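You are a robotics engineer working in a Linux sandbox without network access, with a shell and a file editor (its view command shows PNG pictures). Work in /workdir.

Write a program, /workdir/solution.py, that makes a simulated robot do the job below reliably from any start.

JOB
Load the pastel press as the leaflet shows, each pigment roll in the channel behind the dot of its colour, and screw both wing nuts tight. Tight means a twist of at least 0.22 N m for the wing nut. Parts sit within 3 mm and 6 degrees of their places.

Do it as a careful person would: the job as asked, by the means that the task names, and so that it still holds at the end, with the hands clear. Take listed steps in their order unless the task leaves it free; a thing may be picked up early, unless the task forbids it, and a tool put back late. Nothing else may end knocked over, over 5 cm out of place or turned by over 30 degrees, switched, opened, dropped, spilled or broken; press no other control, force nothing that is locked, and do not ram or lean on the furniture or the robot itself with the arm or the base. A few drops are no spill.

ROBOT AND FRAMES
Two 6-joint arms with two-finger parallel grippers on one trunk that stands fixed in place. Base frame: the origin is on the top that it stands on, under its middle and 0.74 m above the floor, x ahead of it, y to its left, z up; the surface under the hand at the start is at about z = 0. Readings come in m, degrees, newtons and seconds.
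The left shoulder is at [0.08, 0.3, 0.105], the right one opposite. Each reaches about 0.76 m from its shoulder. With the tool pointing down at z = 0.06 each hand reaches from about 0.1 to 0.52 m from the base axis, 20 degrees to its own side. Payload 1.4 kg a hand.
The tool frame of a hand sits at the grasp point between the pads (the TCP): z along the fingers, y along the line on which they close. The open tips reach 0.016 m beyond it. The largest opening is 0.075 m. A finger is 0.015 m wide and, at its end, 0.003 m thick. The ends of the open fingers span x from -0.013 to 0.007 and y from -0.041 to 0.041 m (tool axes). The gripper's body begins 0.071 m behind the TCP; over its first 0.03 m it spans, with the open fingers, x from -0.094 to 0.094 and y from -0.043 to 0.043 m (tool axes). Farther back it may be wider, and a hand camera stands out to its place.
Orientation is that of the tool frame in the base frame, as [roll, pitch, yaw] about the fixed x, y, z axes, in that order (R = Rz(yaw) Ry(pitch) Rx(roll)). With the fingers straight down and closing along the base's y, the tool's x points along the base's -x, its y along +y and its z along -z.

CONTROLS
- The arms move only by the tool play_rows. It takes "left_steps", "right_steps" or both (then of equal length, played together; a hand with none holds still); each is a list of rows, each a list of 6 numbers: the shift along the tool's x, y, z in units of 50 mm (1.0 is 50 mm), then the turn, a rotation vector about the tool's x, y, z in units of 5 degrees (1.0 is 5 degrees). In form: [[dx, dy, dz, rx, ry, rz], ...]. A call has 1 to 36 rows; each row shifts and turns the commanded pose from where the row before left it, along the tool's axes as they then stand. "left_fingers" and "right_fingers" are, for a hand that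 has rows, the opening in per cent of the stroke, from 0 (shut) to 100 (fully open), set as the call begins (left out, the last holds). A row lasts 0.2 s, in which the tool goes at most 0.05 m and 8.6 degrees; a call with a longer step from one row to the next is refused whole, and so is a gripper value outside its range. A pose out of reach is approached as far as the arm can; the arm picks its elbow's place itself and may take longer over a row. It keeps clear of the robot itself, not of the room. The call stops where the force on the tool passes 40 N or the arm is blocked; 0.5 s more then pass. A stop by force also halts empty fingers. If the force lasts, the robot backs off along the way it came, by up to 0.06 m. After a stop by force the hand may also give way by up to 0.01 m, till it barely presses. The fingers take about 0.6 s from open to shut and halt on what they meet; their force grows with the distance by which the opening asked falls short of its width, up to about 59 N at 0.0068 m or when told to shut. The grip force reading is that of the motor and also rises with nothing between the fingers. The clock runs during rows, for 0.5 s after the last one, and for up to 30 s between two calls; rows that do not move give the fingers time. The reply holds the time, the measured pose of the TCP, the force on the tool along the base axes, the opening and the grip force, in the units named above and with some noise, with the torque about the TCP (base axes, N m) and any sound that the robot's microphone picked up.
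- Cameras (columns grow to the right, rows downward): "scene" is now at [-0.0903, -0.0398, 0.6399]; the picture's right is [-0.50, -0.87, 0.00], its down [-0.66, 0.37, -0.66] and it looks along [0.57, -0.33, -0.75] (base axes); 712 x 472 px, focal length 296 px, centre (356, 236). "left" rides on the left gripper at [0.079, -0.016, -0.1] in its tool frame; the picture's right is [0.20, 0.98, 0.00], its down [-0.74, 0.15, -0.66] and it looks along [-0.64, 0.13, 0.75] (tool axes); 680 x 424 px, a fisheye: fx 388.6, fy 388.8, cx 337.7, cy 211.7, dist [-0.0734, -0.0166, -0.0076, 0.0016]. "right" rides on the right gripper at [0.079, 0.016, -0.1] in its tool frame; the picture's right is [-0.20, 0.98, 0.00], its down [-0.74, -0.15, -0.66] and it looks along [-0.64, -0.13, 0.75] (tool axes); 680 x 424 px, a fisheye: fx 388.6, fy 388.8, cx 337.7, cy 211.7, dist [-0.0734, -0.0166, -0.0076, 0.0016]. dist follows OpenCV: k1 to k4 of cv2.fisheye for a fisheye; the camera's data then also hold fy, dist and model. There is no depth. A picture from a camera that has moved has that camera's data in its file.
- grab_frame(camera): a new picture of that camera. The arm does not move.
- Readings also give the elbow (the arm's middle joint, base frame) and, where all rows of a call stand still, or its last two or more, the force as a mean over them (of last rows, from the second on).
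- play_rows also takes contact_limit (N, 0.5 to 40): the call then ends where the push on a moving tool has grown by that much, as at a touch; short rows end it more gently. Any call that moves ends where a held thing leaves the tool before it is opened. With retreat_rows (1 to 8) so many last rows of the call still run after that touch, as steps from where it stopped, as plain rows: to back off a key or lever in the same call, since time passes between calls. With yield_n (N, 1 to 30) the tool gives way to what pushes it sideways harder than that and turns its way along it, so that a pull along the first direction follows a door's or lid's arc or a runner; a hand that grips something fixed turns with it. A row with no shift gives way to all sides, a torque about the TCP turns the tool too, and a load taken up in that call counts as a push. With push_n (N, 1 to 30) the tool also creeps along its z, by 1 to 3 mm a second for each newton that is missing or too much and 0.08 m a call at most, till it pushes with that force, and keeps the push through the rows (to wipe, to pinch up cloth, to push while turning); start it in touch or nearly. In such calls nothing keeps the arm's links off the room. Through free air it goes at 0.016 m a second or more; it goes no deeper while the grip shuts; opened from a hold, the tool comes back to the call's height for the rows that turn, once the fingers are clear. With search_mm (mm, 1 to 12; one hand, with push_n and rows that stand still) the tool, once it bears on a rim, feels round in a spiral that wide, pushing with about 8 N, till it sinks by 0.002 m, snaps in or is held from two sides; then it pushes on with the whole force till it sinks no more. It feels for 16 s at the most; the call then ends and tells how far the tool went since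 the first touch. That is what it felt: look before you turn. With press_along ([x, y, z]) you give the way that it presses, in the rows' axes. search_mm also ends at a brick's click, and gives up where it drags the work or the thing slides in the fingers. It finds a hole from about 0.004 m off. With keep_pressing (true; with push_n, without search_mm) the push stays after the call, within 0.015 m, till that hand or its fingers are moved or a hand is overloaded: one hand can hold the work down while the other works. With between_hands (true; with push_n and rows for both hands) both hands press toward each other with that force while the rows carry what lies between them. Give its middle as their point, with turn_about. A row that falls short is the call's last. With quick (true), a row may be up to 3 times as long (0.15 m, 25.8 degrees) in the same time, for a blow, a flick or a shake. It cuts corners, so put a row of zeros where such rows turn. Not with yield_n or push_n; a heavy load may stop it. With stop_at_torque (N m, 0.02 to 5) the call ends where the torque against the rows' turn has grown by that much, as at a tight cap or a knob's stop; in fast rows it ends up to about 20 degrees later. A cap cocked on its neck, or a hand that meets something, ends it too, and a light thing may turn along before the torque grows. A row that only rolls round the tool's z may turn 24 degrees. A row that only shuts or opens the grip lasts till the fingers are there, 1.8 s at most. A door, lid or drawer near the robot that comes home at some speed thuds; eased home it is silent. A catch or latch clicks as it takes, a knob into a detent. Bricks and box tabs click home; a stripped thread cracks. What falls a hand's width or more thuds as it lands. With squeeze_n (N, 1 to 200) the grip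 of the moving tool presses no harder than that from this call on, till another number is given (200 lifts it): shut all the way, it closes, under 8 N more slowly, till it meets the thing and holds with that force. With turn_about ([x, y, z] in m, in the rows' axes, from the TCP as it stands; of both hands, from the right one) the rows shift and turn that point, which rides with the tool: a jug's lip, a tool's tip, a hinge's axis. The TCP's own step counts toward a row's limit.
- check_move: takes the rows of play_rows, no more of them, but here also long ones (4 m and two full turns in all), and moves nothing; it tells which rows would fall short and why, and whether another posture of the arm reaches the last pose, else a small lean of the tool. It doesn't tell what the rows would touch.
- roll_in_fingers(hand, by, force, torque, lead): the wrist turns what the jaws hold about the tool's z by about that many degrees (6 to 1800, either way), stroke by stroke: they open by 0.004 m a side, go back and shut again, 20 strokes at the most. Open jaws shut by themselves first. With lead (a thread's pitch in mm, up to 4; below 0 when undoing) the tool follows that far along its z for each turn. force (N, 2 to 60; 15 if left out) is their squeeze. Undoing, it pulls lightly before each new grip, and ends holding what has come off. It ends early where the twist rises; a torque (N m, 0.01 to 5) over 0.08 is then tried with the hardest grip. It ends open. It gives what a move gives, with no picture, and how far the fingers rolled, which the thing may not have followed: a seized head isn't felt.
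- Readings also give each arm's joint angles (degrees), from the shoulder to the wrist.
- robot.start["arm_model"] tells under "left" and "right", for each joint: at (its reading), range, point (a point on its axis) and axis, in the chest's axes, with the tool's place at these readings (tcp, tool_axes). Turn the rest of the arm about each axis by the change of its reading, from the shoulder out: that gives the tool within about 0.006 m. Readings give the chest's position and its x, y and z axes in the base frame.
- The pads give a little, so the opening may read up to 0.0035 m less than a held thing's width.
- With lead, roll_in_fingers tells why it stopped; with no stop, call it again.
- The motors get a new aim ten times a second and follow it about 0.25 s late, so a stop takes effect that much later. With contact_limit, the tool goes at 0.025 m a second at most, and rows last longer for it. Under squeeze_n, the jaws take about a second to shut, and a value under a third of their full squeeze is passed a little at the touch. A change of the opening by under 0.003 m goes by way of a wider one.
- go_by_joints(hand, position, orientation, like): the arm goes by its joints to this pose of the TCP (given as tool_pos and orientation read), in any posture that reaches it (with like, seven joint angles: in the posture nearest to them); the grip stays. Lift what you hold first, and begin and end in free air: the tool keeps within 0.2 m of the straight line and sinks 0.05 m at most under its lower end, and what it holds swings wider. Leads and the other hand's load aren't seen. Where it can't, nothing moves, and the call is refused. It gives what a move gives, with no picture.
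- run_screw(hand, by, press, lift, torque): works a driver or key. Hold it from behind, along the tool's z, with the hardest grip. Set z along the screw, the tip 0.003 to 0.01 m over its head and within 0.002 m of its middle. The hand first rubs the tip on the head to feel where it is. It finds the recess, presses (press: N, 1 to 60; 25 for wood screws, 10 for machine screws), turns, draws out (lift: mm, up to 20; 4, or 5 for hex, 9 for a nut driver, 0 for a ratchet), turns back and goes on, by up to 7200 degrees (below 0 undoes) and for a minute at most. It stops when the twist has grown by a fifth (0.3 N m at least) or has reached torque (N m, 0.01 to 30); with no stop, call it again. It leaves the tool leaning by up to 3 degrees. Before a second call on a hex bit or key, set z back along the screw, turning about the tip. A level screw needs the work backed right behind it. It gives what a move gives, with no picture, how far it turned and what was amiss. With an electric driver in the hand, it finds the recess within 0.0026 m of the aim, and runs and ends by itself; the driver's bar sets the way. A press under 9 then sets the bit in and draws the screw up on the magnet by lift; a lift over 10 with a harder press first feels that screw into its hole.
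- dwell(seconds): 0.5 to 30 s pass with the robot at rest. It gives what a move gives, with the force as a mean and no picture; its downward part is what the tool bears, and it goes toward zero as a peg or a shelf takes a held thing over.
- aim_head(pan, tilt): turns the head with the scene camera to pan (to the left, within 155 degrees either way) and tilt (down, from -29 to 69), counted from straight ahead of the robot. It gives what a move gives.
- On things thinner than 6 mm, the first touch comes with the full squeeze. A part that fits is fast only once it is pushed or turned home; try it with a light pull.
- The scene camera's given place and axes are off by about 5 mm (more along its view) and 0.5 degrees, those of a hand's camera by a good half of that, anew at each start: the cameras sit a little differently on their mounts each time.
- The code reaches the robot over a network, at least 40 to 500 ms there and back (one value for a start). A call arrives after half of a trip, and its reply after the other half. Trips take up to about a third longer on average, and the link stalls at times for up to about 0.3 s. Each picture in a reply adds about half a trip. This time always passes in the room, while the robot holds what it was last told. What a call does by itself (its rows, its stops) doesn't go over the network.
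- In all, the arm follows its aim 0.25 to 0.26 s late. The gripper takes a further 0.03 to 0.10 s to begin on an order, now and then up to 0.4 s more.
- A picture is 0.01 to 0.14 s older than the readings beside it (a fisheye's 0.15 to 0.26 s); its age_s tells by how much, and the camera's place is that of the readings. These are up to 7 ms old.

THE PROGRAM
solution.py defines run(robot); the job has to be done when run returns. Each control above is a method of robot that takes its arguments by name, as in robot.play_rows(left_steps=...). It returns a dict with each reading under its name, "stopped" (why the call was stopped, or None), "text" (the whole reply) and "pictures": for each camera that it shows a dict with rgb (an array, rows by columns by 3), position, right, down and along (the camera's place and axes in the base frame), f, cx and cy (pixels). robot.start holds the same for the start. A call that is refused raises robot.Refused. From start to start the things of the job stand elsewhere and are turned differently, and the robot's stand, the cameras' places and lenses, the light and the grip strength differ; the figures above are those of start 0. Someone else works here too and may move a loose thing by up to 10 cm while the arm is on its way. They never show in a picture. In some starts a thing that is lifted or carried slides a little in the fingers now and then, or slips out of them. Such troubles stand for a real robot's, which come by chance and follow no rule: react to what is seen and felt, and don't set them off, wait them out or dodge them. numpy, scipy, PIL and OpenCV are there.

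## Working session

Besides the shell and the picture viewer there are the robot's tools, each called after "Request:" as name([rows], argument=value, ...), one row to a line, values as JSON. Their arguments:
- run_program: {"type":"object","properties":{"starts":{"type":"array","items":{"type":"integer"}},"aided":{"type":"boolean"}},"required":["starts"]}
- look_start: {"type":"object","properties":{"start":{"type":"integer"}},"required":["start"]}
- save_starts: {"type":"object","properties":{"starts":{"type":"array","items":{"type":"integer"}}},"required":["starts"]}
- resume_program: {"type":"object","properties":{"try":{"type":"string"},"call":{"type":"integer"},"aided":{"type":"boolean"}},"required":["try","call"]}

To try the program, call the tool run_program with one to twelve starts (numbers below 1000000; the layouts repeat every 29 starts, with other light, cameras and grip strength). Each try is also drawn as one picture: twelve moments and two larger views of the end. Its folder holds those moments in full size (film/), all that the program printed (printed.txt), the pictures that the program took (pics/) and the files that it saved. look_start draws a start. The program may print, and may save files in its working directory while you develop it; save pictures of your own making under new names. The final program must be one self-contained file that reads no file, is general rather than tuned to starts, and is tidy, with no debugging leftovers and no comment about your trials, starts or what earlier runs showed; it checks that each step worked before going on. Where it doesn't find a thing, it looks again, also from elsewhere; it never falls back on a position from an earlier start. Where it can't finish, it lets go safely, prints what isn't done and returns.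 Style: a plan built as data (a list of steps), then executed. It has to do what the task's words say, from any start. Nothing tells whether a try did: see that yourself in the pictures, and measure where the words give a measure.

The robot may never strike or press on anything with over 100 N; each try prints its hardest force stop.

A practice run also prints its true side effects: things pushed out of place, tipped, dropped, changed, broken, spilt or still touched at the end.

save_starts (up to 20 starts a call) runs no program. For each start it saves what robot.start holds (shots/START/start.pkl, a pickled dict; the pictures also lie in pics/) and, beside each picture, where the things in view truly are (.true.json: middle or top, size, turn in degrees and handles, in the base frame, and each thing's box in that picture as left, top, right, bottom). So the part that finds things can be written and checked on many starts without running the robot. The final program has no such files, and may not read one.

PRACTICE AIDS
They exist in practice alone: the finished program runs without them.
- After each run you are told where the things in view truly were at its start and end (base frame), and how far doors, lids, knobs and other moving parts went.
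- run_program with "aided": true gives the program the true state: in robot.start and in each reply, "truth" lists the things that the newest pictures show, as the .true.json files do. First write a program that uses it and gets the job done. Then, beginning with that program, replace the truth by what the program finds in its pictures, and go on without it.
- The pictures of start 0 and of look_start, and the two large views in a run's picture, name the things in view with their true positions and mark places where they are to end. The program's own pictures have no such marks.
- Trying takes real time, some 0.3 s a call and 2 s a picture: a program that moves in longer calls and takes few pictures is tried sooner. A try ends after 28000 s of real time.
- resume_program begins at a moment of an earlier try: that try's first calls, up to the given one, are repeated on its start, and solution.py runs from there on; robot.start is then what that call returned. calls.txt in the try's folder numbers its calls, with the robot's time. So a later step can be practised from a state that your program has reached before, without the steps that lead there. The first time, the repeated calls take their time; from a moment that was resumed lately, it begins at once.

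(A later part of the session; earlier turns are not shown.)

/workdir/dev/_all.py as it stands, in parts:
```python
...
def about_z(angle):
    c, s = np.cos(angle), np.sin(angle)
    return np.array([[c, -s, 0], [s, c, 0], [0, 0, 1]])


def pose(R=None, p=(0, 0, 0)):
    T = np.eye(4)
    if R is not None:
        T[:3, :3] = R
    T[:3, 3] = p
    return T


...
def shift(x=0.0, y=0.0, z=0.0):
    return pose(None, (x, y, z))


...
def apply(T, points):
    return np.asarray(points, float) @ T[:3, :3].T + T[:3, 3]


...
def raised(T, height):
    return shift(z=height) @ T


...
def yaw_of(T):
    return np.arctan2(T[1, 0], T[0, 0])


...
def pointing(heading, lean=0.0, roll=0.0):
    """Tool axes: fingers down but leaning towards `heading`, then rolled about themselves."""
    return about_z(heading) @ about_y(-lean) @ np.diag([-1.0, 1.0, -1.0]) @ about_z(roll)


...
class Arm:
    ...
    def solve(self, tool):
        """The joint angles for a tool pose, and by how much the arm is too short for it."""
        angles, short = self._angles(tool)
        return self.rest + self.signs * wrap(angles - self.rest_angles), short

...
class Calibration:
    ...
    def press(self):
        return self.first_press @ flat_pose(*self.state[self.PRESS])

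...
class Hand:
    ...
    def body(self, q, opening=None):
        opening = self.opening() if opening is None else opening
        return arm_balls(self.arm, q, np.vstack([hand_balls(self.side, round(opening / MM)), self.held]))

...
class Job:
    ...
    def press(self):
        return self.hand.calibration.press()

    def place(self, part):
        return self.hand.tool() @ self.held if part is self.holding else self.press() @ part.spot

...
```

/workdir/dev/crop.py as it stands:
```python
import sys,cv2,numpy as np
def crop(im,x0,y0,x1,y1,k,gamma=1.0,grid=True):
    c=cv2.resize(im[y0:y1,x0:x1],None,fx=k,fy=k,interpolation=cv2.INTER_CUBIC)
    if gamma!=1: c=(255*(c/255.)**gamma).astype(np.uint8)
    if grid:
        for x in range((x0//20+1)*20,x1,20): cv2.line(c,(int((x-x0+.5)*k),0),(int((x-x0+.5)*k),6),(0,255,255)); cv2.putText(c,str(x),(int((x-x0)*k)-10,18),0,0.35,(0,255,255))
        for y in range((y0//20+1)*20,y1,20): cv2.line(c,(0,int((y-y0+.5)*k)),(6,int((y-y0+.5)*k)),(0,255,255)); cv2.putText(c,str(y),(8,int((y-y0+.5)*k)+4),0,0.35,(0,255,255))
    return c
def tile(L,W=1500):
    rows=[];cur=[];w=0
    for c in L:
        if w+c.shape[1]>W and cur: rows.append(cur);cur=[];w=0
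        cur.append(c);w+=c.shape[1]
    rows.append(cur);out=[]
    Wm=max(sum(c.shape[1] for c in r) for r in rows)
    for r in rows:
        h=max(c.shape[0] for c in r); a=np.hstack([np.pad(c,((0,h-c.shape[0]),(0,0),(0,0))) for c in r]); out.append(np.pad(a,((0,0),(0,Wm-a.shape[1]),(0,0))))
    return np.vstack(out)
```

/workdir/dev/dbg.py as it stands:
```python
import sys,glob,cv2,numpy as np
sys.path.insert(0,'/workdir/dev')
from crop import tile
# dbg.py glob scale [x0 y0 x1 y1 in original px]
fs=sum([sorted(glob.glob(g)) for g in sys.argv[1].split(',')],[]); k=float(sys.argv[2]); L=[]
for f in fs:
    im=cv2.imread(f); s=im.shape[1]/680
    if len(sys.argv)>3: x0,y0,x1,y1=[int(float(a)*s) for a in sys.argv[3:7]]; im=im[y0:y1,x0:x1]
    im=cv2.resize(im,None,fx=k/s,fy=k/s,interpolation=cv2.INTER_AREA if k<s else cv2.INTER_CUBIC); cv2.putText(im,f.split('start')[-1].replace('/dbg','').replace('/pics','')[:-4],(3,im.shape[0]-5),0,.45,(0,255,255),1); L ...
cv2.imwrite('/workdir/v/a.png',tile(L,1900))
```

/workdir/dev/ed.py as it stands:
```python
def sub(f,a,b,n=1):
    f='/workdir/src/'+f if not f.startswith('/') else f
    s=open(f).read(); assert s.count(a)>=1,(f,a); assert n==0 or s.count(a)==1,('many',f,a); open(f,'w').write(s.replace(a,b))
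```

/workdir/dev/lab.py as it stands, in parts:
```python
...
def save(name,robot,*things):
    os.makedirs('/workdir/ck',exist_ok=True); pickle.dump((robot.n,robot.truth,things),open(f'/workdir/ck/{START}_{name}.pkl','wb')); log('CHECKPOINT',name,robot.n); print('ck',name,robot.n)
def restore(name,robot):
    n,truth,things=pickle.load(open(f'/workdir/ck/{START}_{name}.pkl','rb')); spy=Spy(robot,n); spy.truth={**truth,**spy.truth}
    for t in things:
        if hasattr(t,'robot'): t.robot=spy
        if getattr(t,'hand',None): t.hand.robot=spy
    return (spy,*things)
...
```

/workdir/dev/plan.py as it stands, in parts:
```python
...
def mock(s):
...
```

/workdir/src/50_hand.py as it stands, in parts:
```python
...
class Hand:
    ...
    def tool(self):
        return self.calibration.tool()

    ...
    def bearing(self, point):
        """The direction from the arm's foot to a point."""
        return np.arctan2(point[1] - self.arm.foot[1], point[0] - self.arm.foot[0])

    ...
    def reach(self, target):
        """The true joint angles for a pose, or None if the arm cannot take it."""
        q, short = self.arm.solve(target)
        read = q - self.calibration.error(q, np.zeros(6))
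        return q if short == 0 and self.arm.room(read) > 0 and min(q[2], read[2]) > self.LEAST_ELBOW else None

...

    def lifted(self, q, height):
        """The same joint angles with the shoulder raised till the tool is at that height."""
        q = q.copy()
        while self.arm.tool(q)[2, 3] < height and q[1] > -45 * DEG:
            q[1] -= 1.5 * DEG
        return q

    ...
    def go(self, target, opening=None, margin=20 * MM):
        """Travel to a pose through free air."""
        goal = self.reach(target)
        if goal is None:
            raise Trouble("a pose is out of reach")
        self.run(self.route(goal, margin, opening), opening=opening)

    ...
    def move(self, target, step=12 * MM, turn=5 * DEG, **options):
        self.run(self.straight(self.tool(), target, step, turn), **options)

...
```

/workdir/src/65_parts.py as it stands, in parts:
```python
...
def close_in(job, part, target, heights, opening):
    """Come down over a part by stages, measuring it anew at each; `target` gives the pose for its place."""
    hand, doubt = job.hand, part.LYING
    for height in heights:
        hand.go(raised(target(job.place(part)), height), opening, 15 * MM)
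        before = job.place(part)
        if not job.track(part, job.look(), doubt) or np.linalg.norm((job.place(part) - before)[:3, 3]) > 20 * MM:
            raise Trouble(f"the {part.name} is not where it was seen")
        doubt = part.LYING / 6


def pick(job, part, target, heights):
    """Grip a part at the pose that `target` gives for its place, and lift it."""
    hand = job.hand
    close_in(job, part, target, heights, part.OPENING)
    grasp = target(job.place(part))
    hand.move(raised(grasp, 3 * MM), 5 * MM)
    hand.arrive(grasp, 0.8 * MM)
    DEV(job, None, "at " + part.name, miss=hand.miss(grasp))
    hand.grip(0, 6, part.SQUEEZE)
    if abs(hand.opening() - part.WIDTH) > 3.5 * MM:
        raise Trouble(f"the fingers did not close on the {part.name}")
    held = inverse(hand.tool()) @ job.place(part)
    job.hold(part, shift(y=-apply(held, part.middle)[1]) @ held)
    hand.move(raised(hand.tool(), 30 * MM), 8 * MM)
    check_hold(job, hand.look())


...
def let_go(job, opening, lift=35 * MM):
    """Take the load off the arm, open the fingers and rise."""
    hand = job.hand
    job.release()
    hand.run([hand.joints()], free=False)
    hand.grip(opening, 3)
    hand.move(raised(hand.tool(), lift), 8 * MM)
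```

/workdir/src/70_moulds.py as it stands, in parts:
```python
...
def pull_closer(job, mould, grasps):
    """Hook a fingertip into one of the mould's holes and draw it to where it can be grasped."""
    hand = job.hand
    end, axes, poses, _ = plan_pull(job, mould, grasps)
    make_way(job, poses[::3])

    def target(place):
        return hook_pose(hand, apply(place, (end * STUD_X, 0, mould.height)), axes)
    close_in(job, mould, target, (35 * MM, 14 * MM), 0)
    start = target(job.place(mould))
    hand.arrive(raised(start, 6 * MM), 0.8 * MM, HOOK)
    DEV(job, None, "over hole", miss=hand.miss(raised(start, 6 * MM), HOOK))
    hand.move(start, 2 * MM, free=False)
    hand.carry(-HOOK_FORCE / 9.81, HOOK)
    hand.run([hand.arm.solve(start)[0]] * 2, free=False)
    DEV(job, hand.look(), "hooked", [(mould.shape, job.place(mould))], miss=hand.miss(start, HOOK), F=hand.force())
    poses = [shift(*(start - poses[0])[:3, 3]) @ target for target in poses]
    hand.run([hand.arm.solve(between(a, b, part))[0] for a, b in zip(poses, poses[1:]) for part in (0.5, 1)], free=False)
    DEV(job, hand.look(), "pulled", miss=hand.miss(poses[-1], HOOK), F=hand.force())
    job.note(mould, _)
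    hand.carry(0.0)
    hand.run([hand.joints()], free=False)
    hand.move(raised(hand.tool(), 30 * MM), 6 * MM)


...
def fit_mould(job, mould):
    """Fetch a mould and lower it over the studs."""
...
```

```bash
cd /workdir; for s in 117 138; do echo == $s; sed -n '/CHECKPOINT cal/,$p' runs/023_start$s/log.txt | cut -c1-200 | grep -v '^    '; done; grep perch runs/023_start138/log.txt
```

```text
== 117
CHECKPOINT cal 22
24   fix share 0.00 n 0 by=[0. 0. 0. 0. 0. 0.]
24 track lower mould share 0.64 n 290 by=[ 3.1  2.9 -0.1  0.7 -1.2  2.2] true=[-0.  -1.3  1.2]
24 pull plan cost=0.506 end=-1. axes=[ 0. 55. 45.] steps=18.
24 push options=[  17. -998.   17. -998.   16. -999.   16. -999.   17. -998.   17. -998.   16. -999.   16. -999.]
29 pushed share 0.82 n 35 gap=0.019 moved=0.011
Traceback (most recent call last):
  File "/workdir/dev/lab.py", line 65, in run
  File "solution.py", line 7, in run
  File "/workdir/dev/_all.py", line 1692, in fit_mould
  File "/workdir/dev/_all.py", line 1685, in fetch_mould
  File "/workdir/dev/_all.py", line 1657, in pull_closer
  File "/workdir/dev/_all.py", line 1509, in close_in
  File "/workdir/dev/_all.py", line 1165, in go
dv.Trouble: a pose is out of reach

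== 138
CHECKPOINT cal 22
24   fix share 0.97 n 127 by=[ 2.1  1.  -1.6  0.1 -0.3 -0. ]
24 track lower mould share 0.72 n 303 by=[-0.2 -1.1  0.4 -0.4  0.   0. ] true=[-0.9 -1.  -0.5]
26   fix share 0.83 n 128 by=[ 1.9  1.6 -0.5 -0.3 -0.  -0.3]
26 track lower mould share 0.60 n 210 by=[ 1.   0.3  0.1 -0.5  0.   0.3] true=[-1.9 -0.7 -0.6]
28   fix share 0.83 n 129 by=[ 1.7  0.2 -0.4 -0.2 -0.3 -0.2]
28 track lower mould share 0.61 n 248 by=[-0.2 -0.1 -0.5  0.1 -0.1  0.1] true=[-1.6 -0.7 -0.1]
33 at lower mould miss=[-1.4 -0.7 -1.9  0.4 -0.1  0.2]
36 track lower mould share 0.54 n 222 by=[-2.1 -0.1 -0.9 -0.3  0.2 -0.1] true=[-0.9 -1.5  0.2]
38   fix share 0.90 n 114 by=[-0.2 -0.3  1.5  0.   0.1  0.1]
38 track lower mould share 0.61 n 227 by=[-1.4  0.1 -4.6 -0.1  4.1 -0.1] true=[ 2.6 -1.1 -0.7]
40   fix share 0.93 n 41 by=[-0.   0.3  0.1 -0.1  0.   0.1]
40 track lower mould share 0.63 n 226 by=[-0.  -0.1  0.  -0.2  0.   0. ] true=[ 1.6 -1.1 -0.5]
45   fix share 0.95 n 51 by=[-0.   0.4  0.2 -0.1  0.   0. ]
45 track lower mould share 0.62 n 227 by=[ 0.  0. -0.  0. -0. -0.] true=[ 1.5 -0.7 -0.7]
45 over studs off=[[-69.1   0.5  77.1] [ 68.9   1.1  78.3]]
50   fix share 0.95 n 53 by=[ 0.2  0.3  0.  -0.  -0.   0.1]
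50 track lower mould share 0.62 n 227 by=[-0.  0.  0.  0.  0. -0.] true=[ 1.5 -1.4 -0.3]
50 over studs off=[[-68.8   0.8  76.6] [ 69.2   0.5  77.9]]
51 threading now=[-0.  -0.4 61.4 -0.1 -0.   0.1] F=[-0.7  0.4 -2.1]
52 down now=[-0.3 -0.4 24.5 -0.1 -0.   0.1] F=[0.7 1.3 4.3]
56   fix share 0.87 n 158 by=[-0.8  1.4 -0.1  0.1  0.  -0.1]
56 track lower mould share 0.69 n 199 by=[ 0.  -0.4 -0.1  0.1  0.1  0.2] true=[ 0.7 -0.3  0.1]
56 seated spot=[ 0.  -0.4 23.9  0.1  0.1  0.2]
CHECKPOINT lower 56
4 perch options=[ -3.     -5.121 -13.437 -23.344 -32.481 -37.234 -38.529]
```

```bash
cd /workdir; python3 - <<'E'
import sys; sys.path.insert(0,'/workdir/dev')
from ed import sub
sub('50_hand.py','''    def lifted(self, q, height):''','''    def above(self, target, height):
        """A pose that much higher, drawn in towards the foot as far as the arm needs."""
        for back in np.arange(0, 0.06, 0.003):
            higher = shift(*about_z(self.bearing(target[:3, 3])) @ (-back, 0, height)) @ target
            if self.reach(higher) is not None:
                break
        return higher

    def lifted(self, q, height):''')
sub('65_parts.py','hand.go(raised(target(job.place(part)), height), opening, 15 * MM)','hand.go(hand.above(target(job.place(part)), height), opening, 15 * MM)')
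sub('65_parts.py','hand.move(raised(hand.tool(), 30 * MM), 8 * MM)','hand.move(hand.above(hand.tool(), 30 * MM), 8 * MM)')
sub('65_parts.py','hand.move(raised(hand.tool(), lift), 8 * MM)','hand.move(hand.above(hand.tool(), lift), 8 * MM)')
sub('70_moulds.py','hand.move(raised(hand.tool(), 30 * MM), 6 * MM)','hand.move(hand.above(hand.tool(), 30 * MM), 6 * MM)')
E
cat > solution.py <<'E'
import sys; sys.path.insert(0,'/workdir/dev')
from lab import *
@guarded
def run(robot):
    robot,job=restore('cal',robot)
    fit_mould(job,job.lower); save('lower',job.robot,job)
E
```

```text
(no output)
```

Request:
resume_program(try="023_start117", call=22, aided=true)

```text
start 117: the program ran to its end; ended at 159 s after 45 calls; force stops 0; side effects: none; picture: runs/024_start117/film.png
truly, at the start (base frame, m): lower mould middle [0.728, -0.396, 0.019], turned 89.0 degrees; steel-backed upper mould middle [0.6, -0.523, 0.02], turned 175.0 degrees; blue pigment roll middle [0.242, -0.098, 0.026], turned 135.0 degrees; yellow pigment roll middle [0.203, -0.059, 0.026], turned 135.0 degrees; red pigment roll middle [0.281, -0.136, 0.026], turned 135.0 degrees; wing nut middle [0.351, -0.045, 0.023], turned 135.0 degrees; wing nut middle [0.291, 0.016, 0.023], turned 135.0 degrees; press bed middle [0.455, -0.252, 0.042], turned 135.0 degrees; press work board middle [0.45, -0.257, 0.011], turned 135.0 degrees; leaflet middle [0.282, -0.529, 0.133], turned 140.0 degrees
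truly, at the end (base frame, m): lower mould middle [0.653, -0.405, 0.019], turned 148.0 degrees; steel-backed upper mould middle [0.6, -0.523, 0.02], turned 175.0 degrees; blue pigment roll middle [0.242, -0.098, 0.026], turned 135.0 degrees; yellow pigment roll middle [0.203, -0.059, 0.026], turned 135.0 degrees; red pigment roll middle [0.281, -0.136, 0.026], turned 135.0 degrees; wing nut middle [0.351, -0.045, 0.023], turned 135.0 degrees; wing nut middle [0.291, 0.016, 0.023], turned 135.0 degrees; press bed middle [0.455, -0.252, 0.042], turned 135.0 degrees; press work board middle [0.45, -0.257, 0.011], turned 135.0 degrees; leaflet middle [0.282, -0.529, 0.133], turned 140.0 degrees
FAILED Trouble the arm stopped (stopped in row 8 (right hand): the held thing left the tool; the commanded pose is now the measured one)
```

```bash
cd /workdir; cat runs/024_start117/log.txt | cut -c1-200 | grep -v '^    '; python3 dev/dbg.py 'runs/024_start117/dbg/*' 0.9
```

```text
24   fix share 0.00 n 0 by=[0. 0. 0. 0. 0. 0.]
24 track lower mould share 0.55 n 290 by=[ 3.3  1.5 -0.8  0.2 -0.6  1.1] true=[-1.4 -1.5  1.9]
24 pull plan cost=0.462 end=1. axes=[ 0. 55. 25.] steps=21.
26   fix share 0.00 n 0 by=[0. 0. 0. 0. 0. 0.]
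26 track lower mould share 0.60 n 302 by=[-0.5  1.6  0.6  1.2 -0.5  1.1] true=[ 0.1 -1.   1.3]
28   fix share 0.00 n 0 by=[0. 0. 0. 0. 0. 0.]
28 track lower mould share 0.56 n 308 by=[ 0.1  0.3 -0.9 -0.3  0.  -0.2] true=[ 0.5 -1.1  2.2]
30 over hole miss=[ 0.4  0.2  0.6  0.1 -0.3  0.2]
33 hooked miss=[-0.3 -0.2  0.9  0.   0.2  0. ] F=[-2.5  1.3  3.4]
36 pulled miss=[ 3.6 -3.8 13.  -0.6 -1.5 -0.7] F=[-0.6  0.4  1.7]
40   fix share 0.93 n 15 by=[ 1.6  0.2  0.3  0.  -0.  -0. ]
40 track lower mould share 0.11 n 243 by=[ 6.8 -8.4 -1.9  0.4 -2.4 -0. ] true=[ 81.9 -23.7   1.9]
40 found lower mould share 0.71 n 296 true=[-3.2  1.9  1.4]
42   fix share 0.00 n 0 by=[0. 0. 0. 0. 0. 0.]
42 track lower mould share 0.66 n 288 by=[ 2.8  0.6  0.7  0.8 -0.2  0.1] true=[-1.1 -0.   0.7]
42 pull plan cost=0.455 end=1. axes=[ 0. 35. 25.] steps=8.
44   fix share 0.00 n 0 by=[0. 0. 0. 0. 0. 0.]
44 track lower mould share 0.58 n 276 by=[ 1.   1.4  1.   0.3 -0.1  0.4] true=[ 0.6  0.  -0.3]
46   fix share 0.00 n 0 by=[0. 0. 0. 0. 0. 0.]
46 track lower mould share 0.58 n 205 by=[ 0.4  0.5 -2.2  0.2 -0.3  0.1] true=[1.2 0.1 1.9]
50 over hole miss=[ 1.  -0.4  4.5  0.5  0.1  0.2]
53 hooked miss=[ 1.8 -0.4 -1.   0.2 -0.2 -0. ] F=[ 4.9 -1.1  6.4]
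55 pulled miss=[-10.4  -6.8  -3.8  -0.6   2.3  -1.3] F=[3.3 1.5 3.3]
59   fix share 0.00 n 0 by=[0. 0. 0. 0. 0. 0.]
59 track lower mould share 0.56 n 308 by=[ -7.2   2.1   0.   -0.2   0.4 -13.3] true=[ 1.   1.4 -0. ]
61   fix share 0.00 n 0 by=[0. 0. 0. 0. 0. 0.]
61 track lower mould share 0.70 n 199 by=[ 0.1  0.3 -1.  -0.3  0.1  0. ] true=[0.7 1.2 0.9]
63   fix share 0.00 n 0 by=[0. 0. 0. 0. 0. 0.]
63 track lower mould share 0.61 n 239 by=[ 0.4 -0.2 -0.5  0.1  0.1 -0.1] true=[0.4 1.6 1.4]
65 at lower mould miss=[ 0.2 -0.1 -0.7 -0.   0.   0. ]
   STOP 67 stopped in row 8 (right hand): the held thing left the tool; the commanded pose is now the measured one
   text 67 stopped in row 8 (right hand): the held thing left the tool; the commanded pose is now the measured one
Traceback (most recent call last):
  File "/workdir/dev/lab.py", line 65, in run
  File "solution.py", line 6, in run
  File "/workdir/dev/_all.py", line 1700, in fit_mould
  File "/workdir/dev/_all.py", line 1692, in fetch_mould
  File "/workdir/dev/_all.py", line 1537, in pick
  File "/workdir/dev/_all.py", line 1184, in move
  File "/workdir/dev/_all.py", line 1147, in run
  File "/workdir/dev/_all.py", line 1130, in _play
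  File "/workdir/dev/_all.py", line 1114, in _take
dv.Trouble: the arm stopped (stopped in row 8 (right hand): the held thing left the tool; the commanded pose is now the measured one)
```

View /workdir/v/a.png

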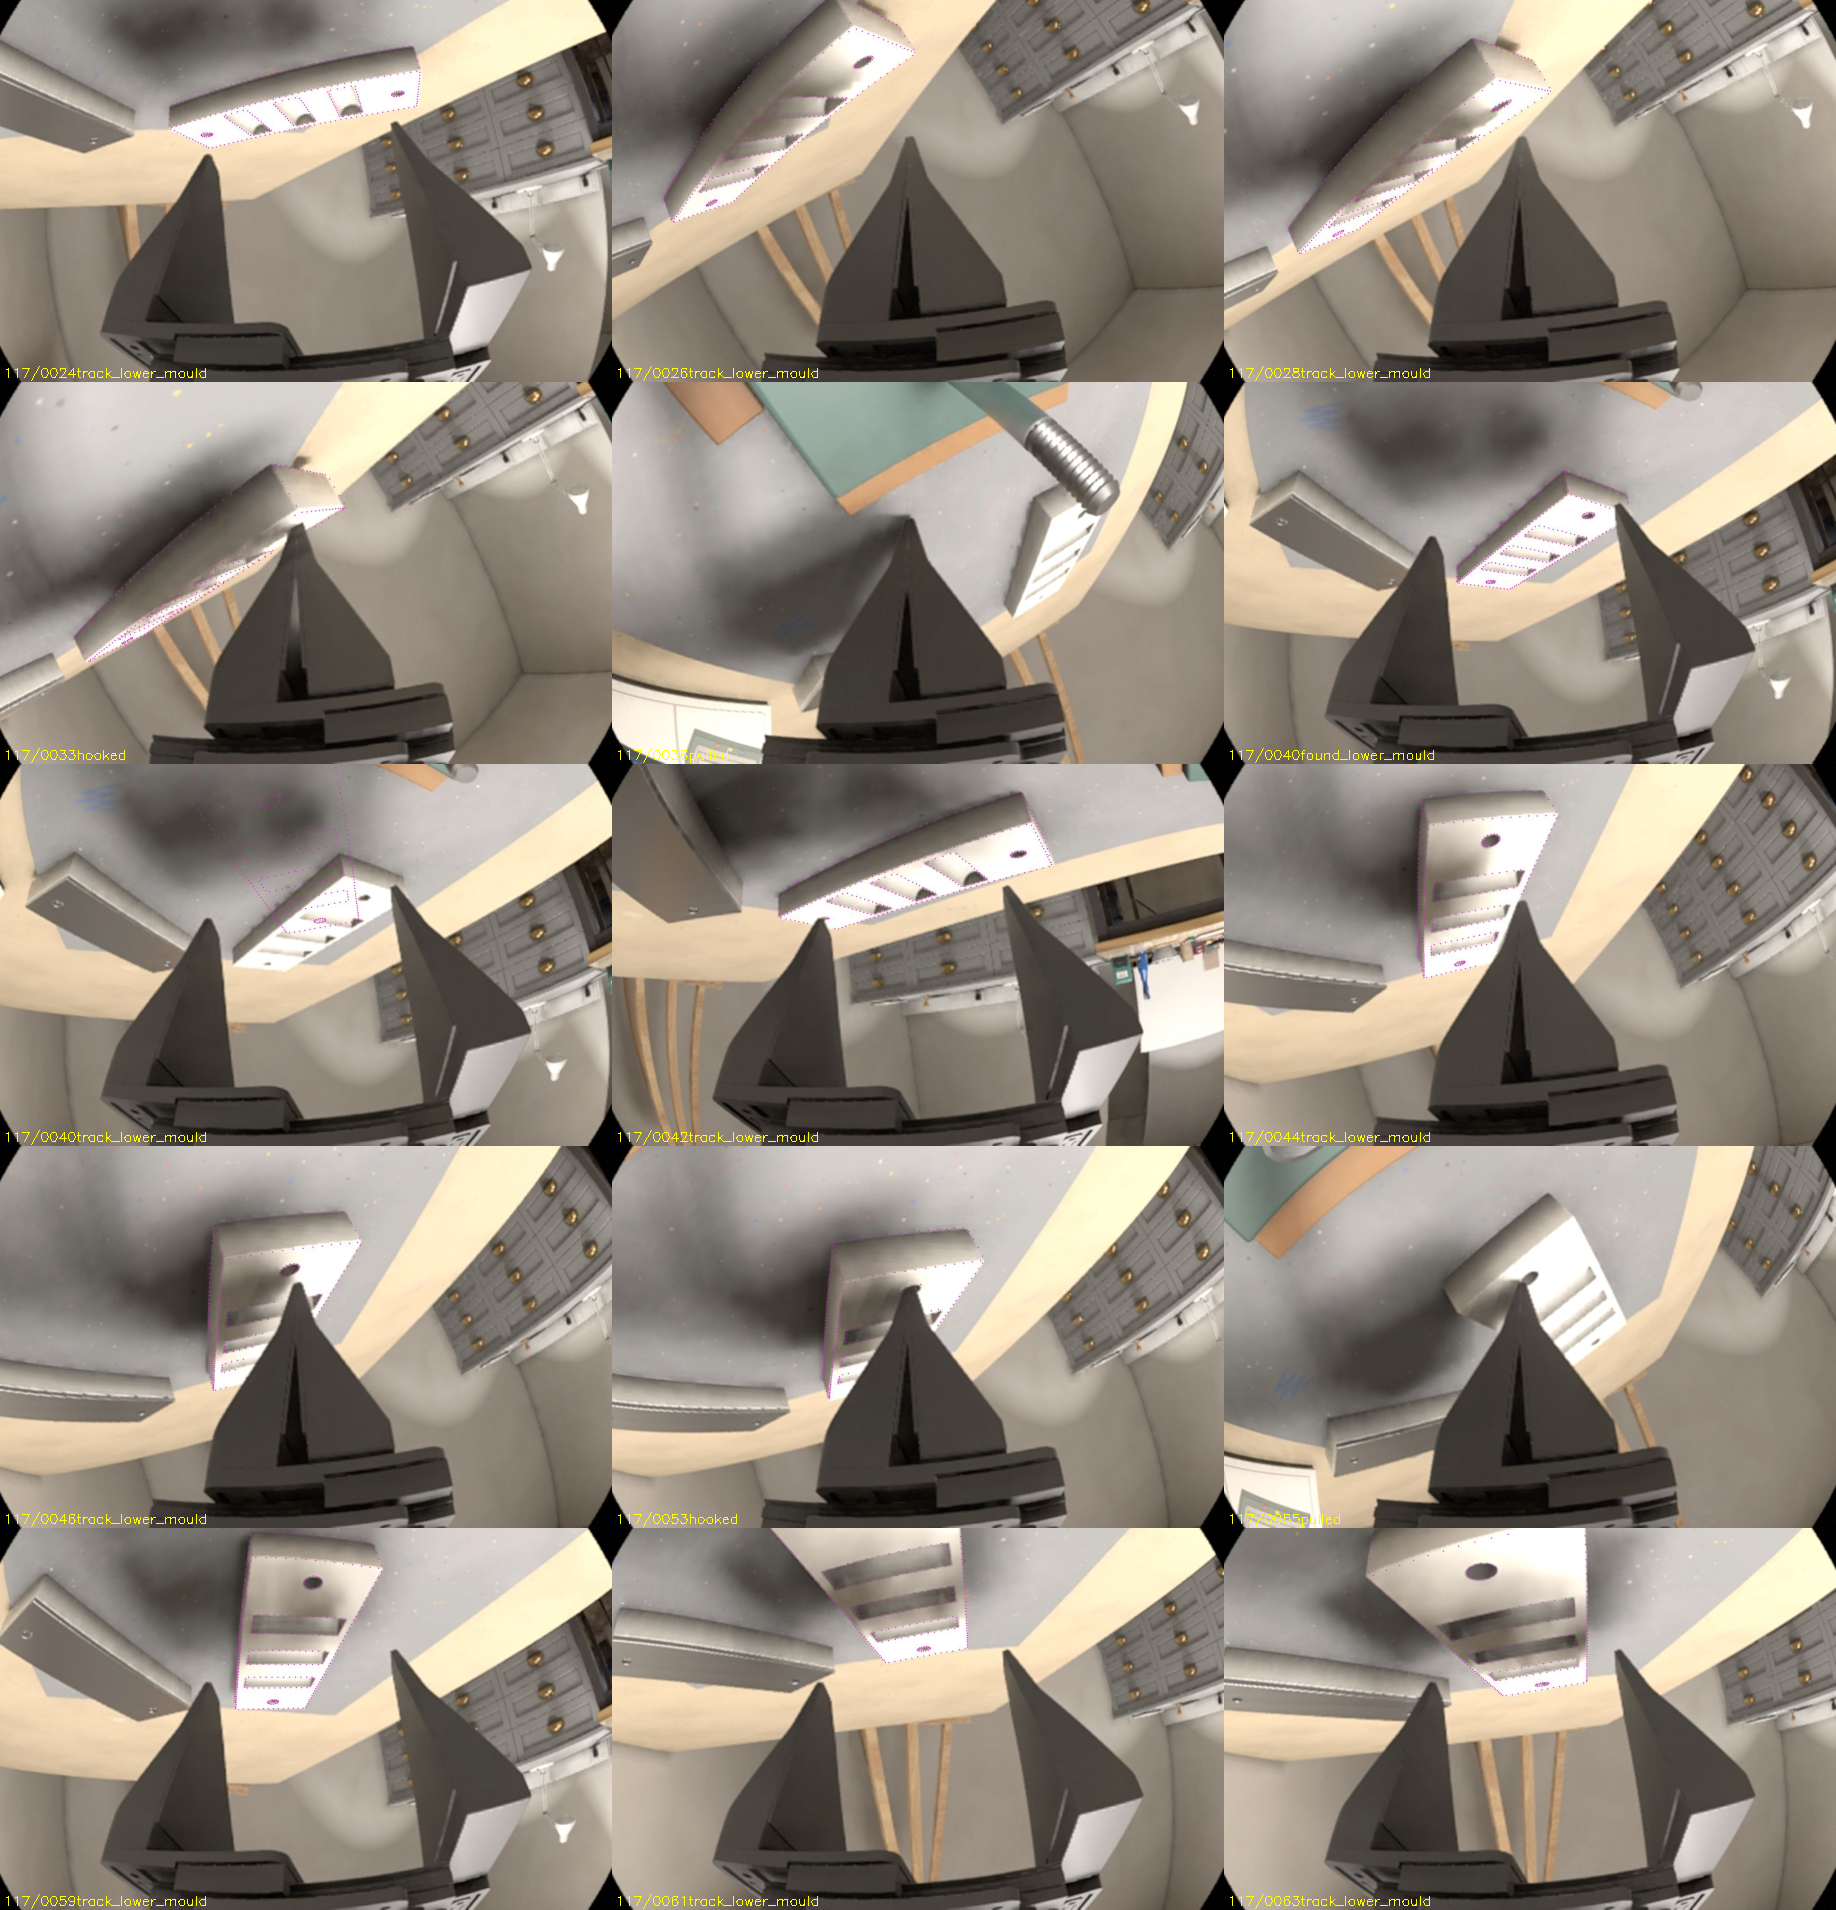

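```bash
cd /workdir; time python3 dev/plan.py '[9,11,24,16]' v/a.png; python3 - <<'E'
import sys; sys.path.insert(0,'/workdir/dev')
from lab import *
from plan import mock
for s in (9,11,24,16):
    job=mock(s)
    for m in (job.lower,job.upper):
        P=job.place(m); print(s,m.name,P[:3,3].round(3),round(yaw_of(P)/DEG),'r',[np.linalg.norm(apply(P,(e*STUD_X,0,0))[:2]-job.hand.arm.foot).round(3) for e in (-1,0,1)],'r right',[np.linalg.norm(apply(P,(e*STUD_X,0,0))[:2]-(.06,-.3)).round(3) for e in (-1,0,1)],round(job.hand.bearing(P[:3,3])/DEG))
    print('  leaflet',(job.press()@job.leaflet)[:3,3],yaw_of(job.press()@job.leaflet)/DEG)
h=job.hand
for lean in range(30,91,10):
    R=pointing(0,lean*DEG); out=[]
    for le in (30,20,12):
        h.LEAST_ELBOW=le*DEG
        rs=[r for r in np.arange(.4,.85,.002) if h.reach(pose(R,np.array([.06+r,.3,.03])-R@HOOK)) is not None]; out.append(max(rs).round(3) if rs else None)
    T=pose(R,np.array([.06+out[0],.3,.03])-R@HOOK)
    print(lean,out,[ (h.body(h.arm.solve(T@pose(about_z(r*DEG)))[0],0)[:,2]-h.body(h.arm.solve(T@pose(about_z(r*DEG)))[0],0)[:,3]).min().round(3) for r in (0,25,45,70,90,110)])
E
```

```text
 9 | lower 14 grasps: pull 5cm [ 0 35  0] sheet 302 grasp lean 35 sheet 252 (1s) | upper 14 grasps: pull 1cm [  0  50 -45] sheet 145 pull 1cm [  0  50 -45] sheet 145 pull 1cm [  0  50 -45] sheet 145 pull 1cm [  0  50 -45] sheet 145 (1s)
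11 | lower 14 grasps: pull 5cm [ 0 40  0] sheet 324 grasp lean 45 sheet 321 (1s) | upper 14 grasps: the upper mould is out of the arm's reach (0s)
24 | lower 14 grasps: grasp lean 40 sheet 266 (0s) | upper 14 grasps: pull 1cm [-15  50  45] sheet 130 pull 2cm [-15  50  45] sheet 128 pull 1cm [ 0 50 45] sheet 135 pull 2cm [  0  50 -45] sheet 150 (1s)
16 | lower 25 grasps: the lower mould is out of the arm's reach (0s) | upper 25 grasps: pull 11cm [-15  45   0] sheet 206 grasp lean 40 sheet 234 (2s)
9 lower mould [0.69 0.26 0.01] -147 r [np.float64(0.687), np.float64(0.63), np.float64(0.577)] r right [np.float64(0.909), np.float64(0.841), np.float64(0.773)] -4
9 upper mould [0.75 0.02 0.01] 149 r [np.float64(0.815), np.float64(0.746), np.float64(0.678)] r right [np.float64(0.803), np.float64(0.762), np.float64(0.726)] -22
  leaflet [ 0.57 -0.12  0.  ] 172.0
11 lower mould [0.75 0.26 0.01] 156 r [np.float64(0.753), np.float64(0.687), np.float64(0.623)] r right [np.float64(0.916), np.float64(0.882), np.float64(0.853)] -4
11 upper mould [0.8  0.08 0.01] -55 r [np.float64(0.715), np.float64(0.768), np.float64(0.823)] r right [np.float64(0.825), np.float64(0.831), np.float64(0.843)] -16
  leaflet [ 0.65 -0.13  0.  ] 169.0
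24 lower mould [0.7  0.2  0.01] -12 r [np.float64(0.575), np.float64(0.644), np.float64(0.713)] r right [np.float64(0.766), np.float64(0.808), np.float64(0.854)] -9
24 upper mould [0.75 0.05 0.01] 11 r [np.float64(0.68), np.float64(0.738), np.float64(0.798)] r right [np.float64(0.71), np.float64(0.776), np.float64(0.843)] -20
  leaflet [ 0.55 -0.12  0.  ] -173.0
16 lower mould [0.8  0.15 0.01] -108 r [np.float64(0.769), np.float64(0.759), np.float64(0.754)] r right [np.float64(0.92), np.float64(0.867), np.float64(0.816)] -12
16 upper mould [0.68 0.03 0.01] -82 r [np.float64(0.644), np.float64(0.677), np.float64(0.716)] r right [np.float64(0.732), np.float64(0.705), np.float64(0.684)] -23
  leaflet [ 0.54 -0.12  0.  ] -176.0
30 [np.float64(0.586), np.float64(0.59), np.float64(0.592)] [np.float64(0.028), np.float64(0.028), np.float64(0.028), np.float64(0.028), np.float64(0.029), np.float64(0.028)]
40 [np.float64(0.634), np.float64(0.638), np.float64(0.638)] [np.float64(0.028), np.float64(0.028), np.float64(0.028), np.float64(0.029), np.float64(0.029), np.float64(0.029)]
50 [np.float64(0.678), np.float64(0.682), np.float64(0.684)] [np.float64(0.022), np.float64(0.022), np.float64(0.028), np.float64(0.029), np.float64(0.03), np.float64(0.029)]
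60 [np.float64(0.716), np.float64(0.722), np.float64(0.722)] [np.float64(-0.004), np.float64(-0.003), np.float64(0.007), np.float64(0.029), np.float64(0.03), np.float64(0.016)]
70 [np.float64(0.748), np.float64(0.754), np.float64(0.754)] [np.float64(-0.029), np.float64(-0.028), np.float64(-0.017), np.float64(0.009), np.float64(0.022), np.float64(-0.002)]
80 [np.float64(0.772), np.float64(0.776), np.float64(0.776)] [np.float64(-0.053), np.float64(-0.052), np.float64(-0.04), np.float64(-0.013), np.float64(0.006), np.float64(-0.02)]
90 [np.float64(0.784), np.float64(0.788), np.float64(0.788)] [np.float64(-0.076), np.float64(-0.075), np.float64(-0.062), np.float64(-0.035), np.float64(-0.01), np.float64(-0.035)]
real	0m7.692s
user	0m6.022s
sys	0m0.200s
```

View /workdir/v/a.png

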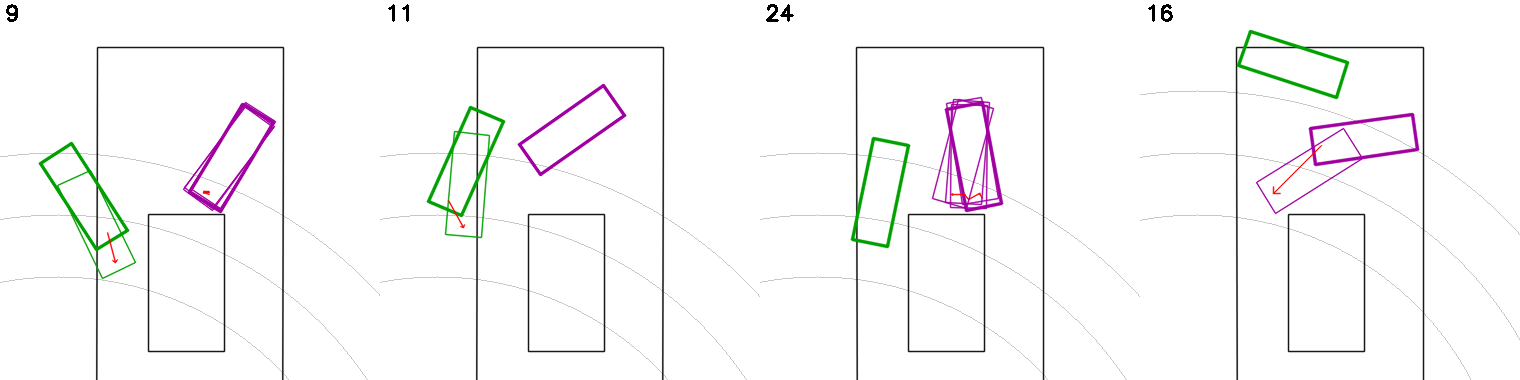

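```bash
cd /workdir; ls runs | head -40 | tr '\n' ' '; for r in 013 016 019; do echo "=== $r"; cat runs/${r}_start37/solution.py; done
```

```text
002_start1 004_start7 005_start7 006_start1 006_start25 006_start7 007_start37 007_start8 008_start37 008_start8 009_start37 009_start66 009_start7 009_start8 010_start37 011_start37 012_start37 013_start37 014_start37 015_start37 016_start37 017_start37 018_start37 019_start37 020_start11 020_start14 020_start15 020_start16 020_start19 020_start21 021_start119 021_start120 021_start121 021_start125 021_start129 021_start131 021_start133 021_start135 021_start138 021_start142 === 013
import sys; sys.path.insert(0,'/workdir/dev')
from lab import *
def run(robot):
    robot,hand,U,lean=restore('upper_hover',robot); C=hand.calibration
    B=flat_pose(.45,-.257,135*DEG)
    def est(t,dz): return C.press()@inverse(B)@true_place(t,dz)
    G=mould_grasp(U,lean,-.03); hand.move(raised(G,.004),step=5*MM); arrive(hand,G,.8*MM); status(hand,G,'at upper')
    hand.grip(0,5); status(hand,G,'gripped'); held=inverse(hand.tool())@U; held[1,3]=0
    hand.load=.15; hand.load_point=apply(held,(0,0,.01)); hand.doubt[6,6]=.1**2
    hand.move(raised(hand.tool(),.085),step=10*MM); status(hand,G,'lifted'); held=inverse(hand.tool())@find(robot,hand,upper_outline,hand.tool()@held,spread([2,1,2],[2,2,1]),'held',600); log('held',six(held))
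    def at(x=0,y=0,z=0): return outward(hand,C.press())@flat_pose(x*MM,y*MM,0,STUD_TOP+z*MM)@inverse(held)
    def now(): return six(inverse(outward(hand,C.press()))@hand.tool()@held)
    def peek():
        nonlocal held
        v=hand.look(); new=inverse(hand.tool())@find(robot,hand,upper_outline,hand.tool()@held,spread([1,1,1],[1,1,1]),'held',300,v); log('slip',six(inverse(held)@new)); held=new
        block(v,hand.tool()@held,.02); block(v,C.press()@shift(z=.024),.018); b=C.camera(); log('fix',hand.fix(v),six(inverse(b)@C.camera())); shot(robot,v,[(press_outline,C.press())],'press')
    W=(1,1,.5,.03,.04,.07)
    jmove(hand,at(0,55,25)); peek(); hand.move(at(0,0,12)); peek(); arrive(hand,at(0,0,3),.6*MM,held[:3,3],W); peek(); hand.settle(at(0,0,2.5),.6*MM,held[:3,3],W,3); log('above',now(),hand.load)
    for z in (-7,-25,-38):
        hand.move(at(z=z),step=3*MM,free=False); log('down',z,now(),hand.force())
    M=hand.tool()@held
    hand.load=0; hand.run([hand.joints()],free=False); log('rest',now(),hand.force()); hand.grip(.075,3); log('open',now(),hand.force())
    hand.doubt[6]=0; hand.doubt[:,6]=0; hand.doubt[:6,:6]+=spread([1]*3,[.3]*3)
    hand.move(raised(hand.tool(),.05)); v=hand.look(); block(v,C.press()@shift(z=.024),.038); log(hand.fix(v)); v.blocks=[]; M=find(robot,hand,upper_outline,M,spread([2,2,2],[2,2,2]),'placed',300,v); log(six(inverse(outward(hand,C.press()))@M))
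    save('upper',robot,hand)
    N=outward(hand,est(robot.truth['wing nut'][0],.0125)); N[2,3]=.01; lean=20*DEG
    def grasp(N): return mould_grasp(N,lean,0,2*MM)
    jmove(hand,raised(grasp(N),.09)); hand.move(raised(grasp(N),.045)); N=find(robot,hand,nut_outline,N,spread([6,6,2],[.5,.5,5]),'nut')
    hand.move(raised(grasp(N),.02)); N=find(robot,hand,nut_outline,N,spread([2,2,1.5],[.5,.5,2]),'nut2'); G=grasp(N)
    hand.move(raised(G,.003),step=5*MM); arrive(hand,G,.7*MM); status(hand,G,'at nut'); N=find(robot,hand,nut_outline,N,spread([1,1,1],[.5,.5,1]),'nut3')
    hand.grip(0,5); status(hand,G,'gripped'); log(hand.reply['right_gripper_force'])
    held=inverse(hand.tool())@N; held[1,3]=0; log('held',six(held))
    hand.move(raised(hand.tool(),.09)); held=inverse(hand.tool())@find(robot,hand,nut_outline,hand.tool()@held,spread([1,.3,1],[2,2,3]),'held',300); log('held',six(held))
    save('nut_held',robot,hand,held)
=== 016
import sys; sys.path.insert(0,'/workdir/dev')
from lab import *
def run(robot):
    robot,hand,N,ax=restore('nut_down',robot); C=hand.calibration
    lean=35*DEG
    def see(N):
        v=hand.look(); fits=[search_edges(v,nut_outline,N@flat_pose(0,0,a*DEG),spread([1.5,1.5,1.5],[.5,.5,20]),400,2) for a in (0,45,90,135)]; f=max(fits,key=lambda f:f.score)
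        shot(robot,v,[(nut_outline,f.place)],'nut'); t=[t for t in robot.truth['wing nut'] if t['centre'][2]>.05]
        log('nut',robot.n,round(f.share,2),f.count,six(inverse(flat_pose(*(C.press()@shift(-STUD_X))[:2,3],ax))@f.place),[(x['centre'],x['yaw']) for x in t])
        return flat_pose(*f.place[:2,3],yaw_of(f.place),f.place[2,3])
    def at(N,h,z=0): return raised(mould_grasp(flat_pose(*N[:2,3],ax+h*DEG,N[2,3]),lean,0,2*MM),z)
    log([(t,bool(good(hand,at(N,t)))) for t in range(-120,121,20)])
    hand.grip(.055)
    def turn(h0,h1,step,z=0,**kw):
        hs=np.linspace(h0,h1,int(abs(h1-h0)/step+.999)+1)[1:]
        hand.run([hand.arm.solve(at(N,h,z))[0] for h in hs],free=False,**kw)
    tests=[('hub',0),('end',0),('hub',45),('end',20),('hub',-30),('end',-20),('hub',30),('end',30),('hub',0),('end',0),('hub',0),('end',0),('hub',0),('end',0),('hub',0),('end',0),('hub',0),('end',0)]
    for kind,d in tests:
        w=(yaw_of(N)-ax)/DEG; h=wrap(w-d-(90 if kind=='end' else 0),180)
        if h>80 or h<-50: kind='hub' if kind=='end' else 'end'; h=wrap(h+90,180)
        jmove(hand,at(N,h,.03)); hand.move(at(N,h),step=6*MM,free=False); status(hand,at(N,h),f'{kind} {d} h={h:.0f}')
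        hand.grip(0,4); status(hand,at(N,h),'   shut')
        if N[2,3]<.0635: save('nut_near',robot,hand,N,ax,h); break
        turn(h,-80,6); status(hand,at(N,-80),f'   turned, expect {wrap(w-(h+80),180):.0f}')
        hand.run([hand.joints()],free=False); hand.grip(.055,2); hand.move(at(N,-80,.03),step=8*MM); N=see(N)
=== 019
import sys; sys.path.insert(0,'/workdir/dev')
from lab import *
def run(robot):
    robot,hand,N,ax,h=restore('nut_snug2',robot); C=hand.calibration
    lean=35*DEG
    def at(N,h,z=0): return raised(mould_grasp(flat_pose(*N[:2,3],ax+h*DEG,N[2,3]),lean,0,2*MM),z)
    def lag(h): return -hand.miss(at(N,h),(0,0,0),np.ones(6))[5]/DEG
    def yaw(): hand.look(); return [(x['centre'][2],x['yaw']) for x in robot.truth['wing nut'] if x['centre'][2]>.05]
    def go(h): hand.run([hand.arm.solve(at(N,h))[0]],free=False); log('h',round(h,1),'lag',round(lag(h),2),'T',hand.torque()[2],hand.opening(),robot.n)
    hand.run([hand.joints()],free=False); log(hand.torque()); hand.grip(.055,2); hand.move(at(N,h,.03),step=8*MM); log('released',yaw()); h2=32
    hand.run([hand.arm.solve(at(N,x,.03))[0] for x in np.linspace(h,h2,13)[1:]]); h=h2; hand.move(at(N,h),step=6*MM,free=False); hand.grip(0,4); log('regrip',yaw())
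    for k in range(30):
        h-=1.5 if k<8 else 4; go(h)
        if k%3==2: log(yaw())
        if lag(h)>16: break
    hand.run([hand.joints()],free=False); hand.grip(.055,2); log(yaw()); hand.move(raised(hand.tool(),.03),step=8*MM); log(yaw())
```

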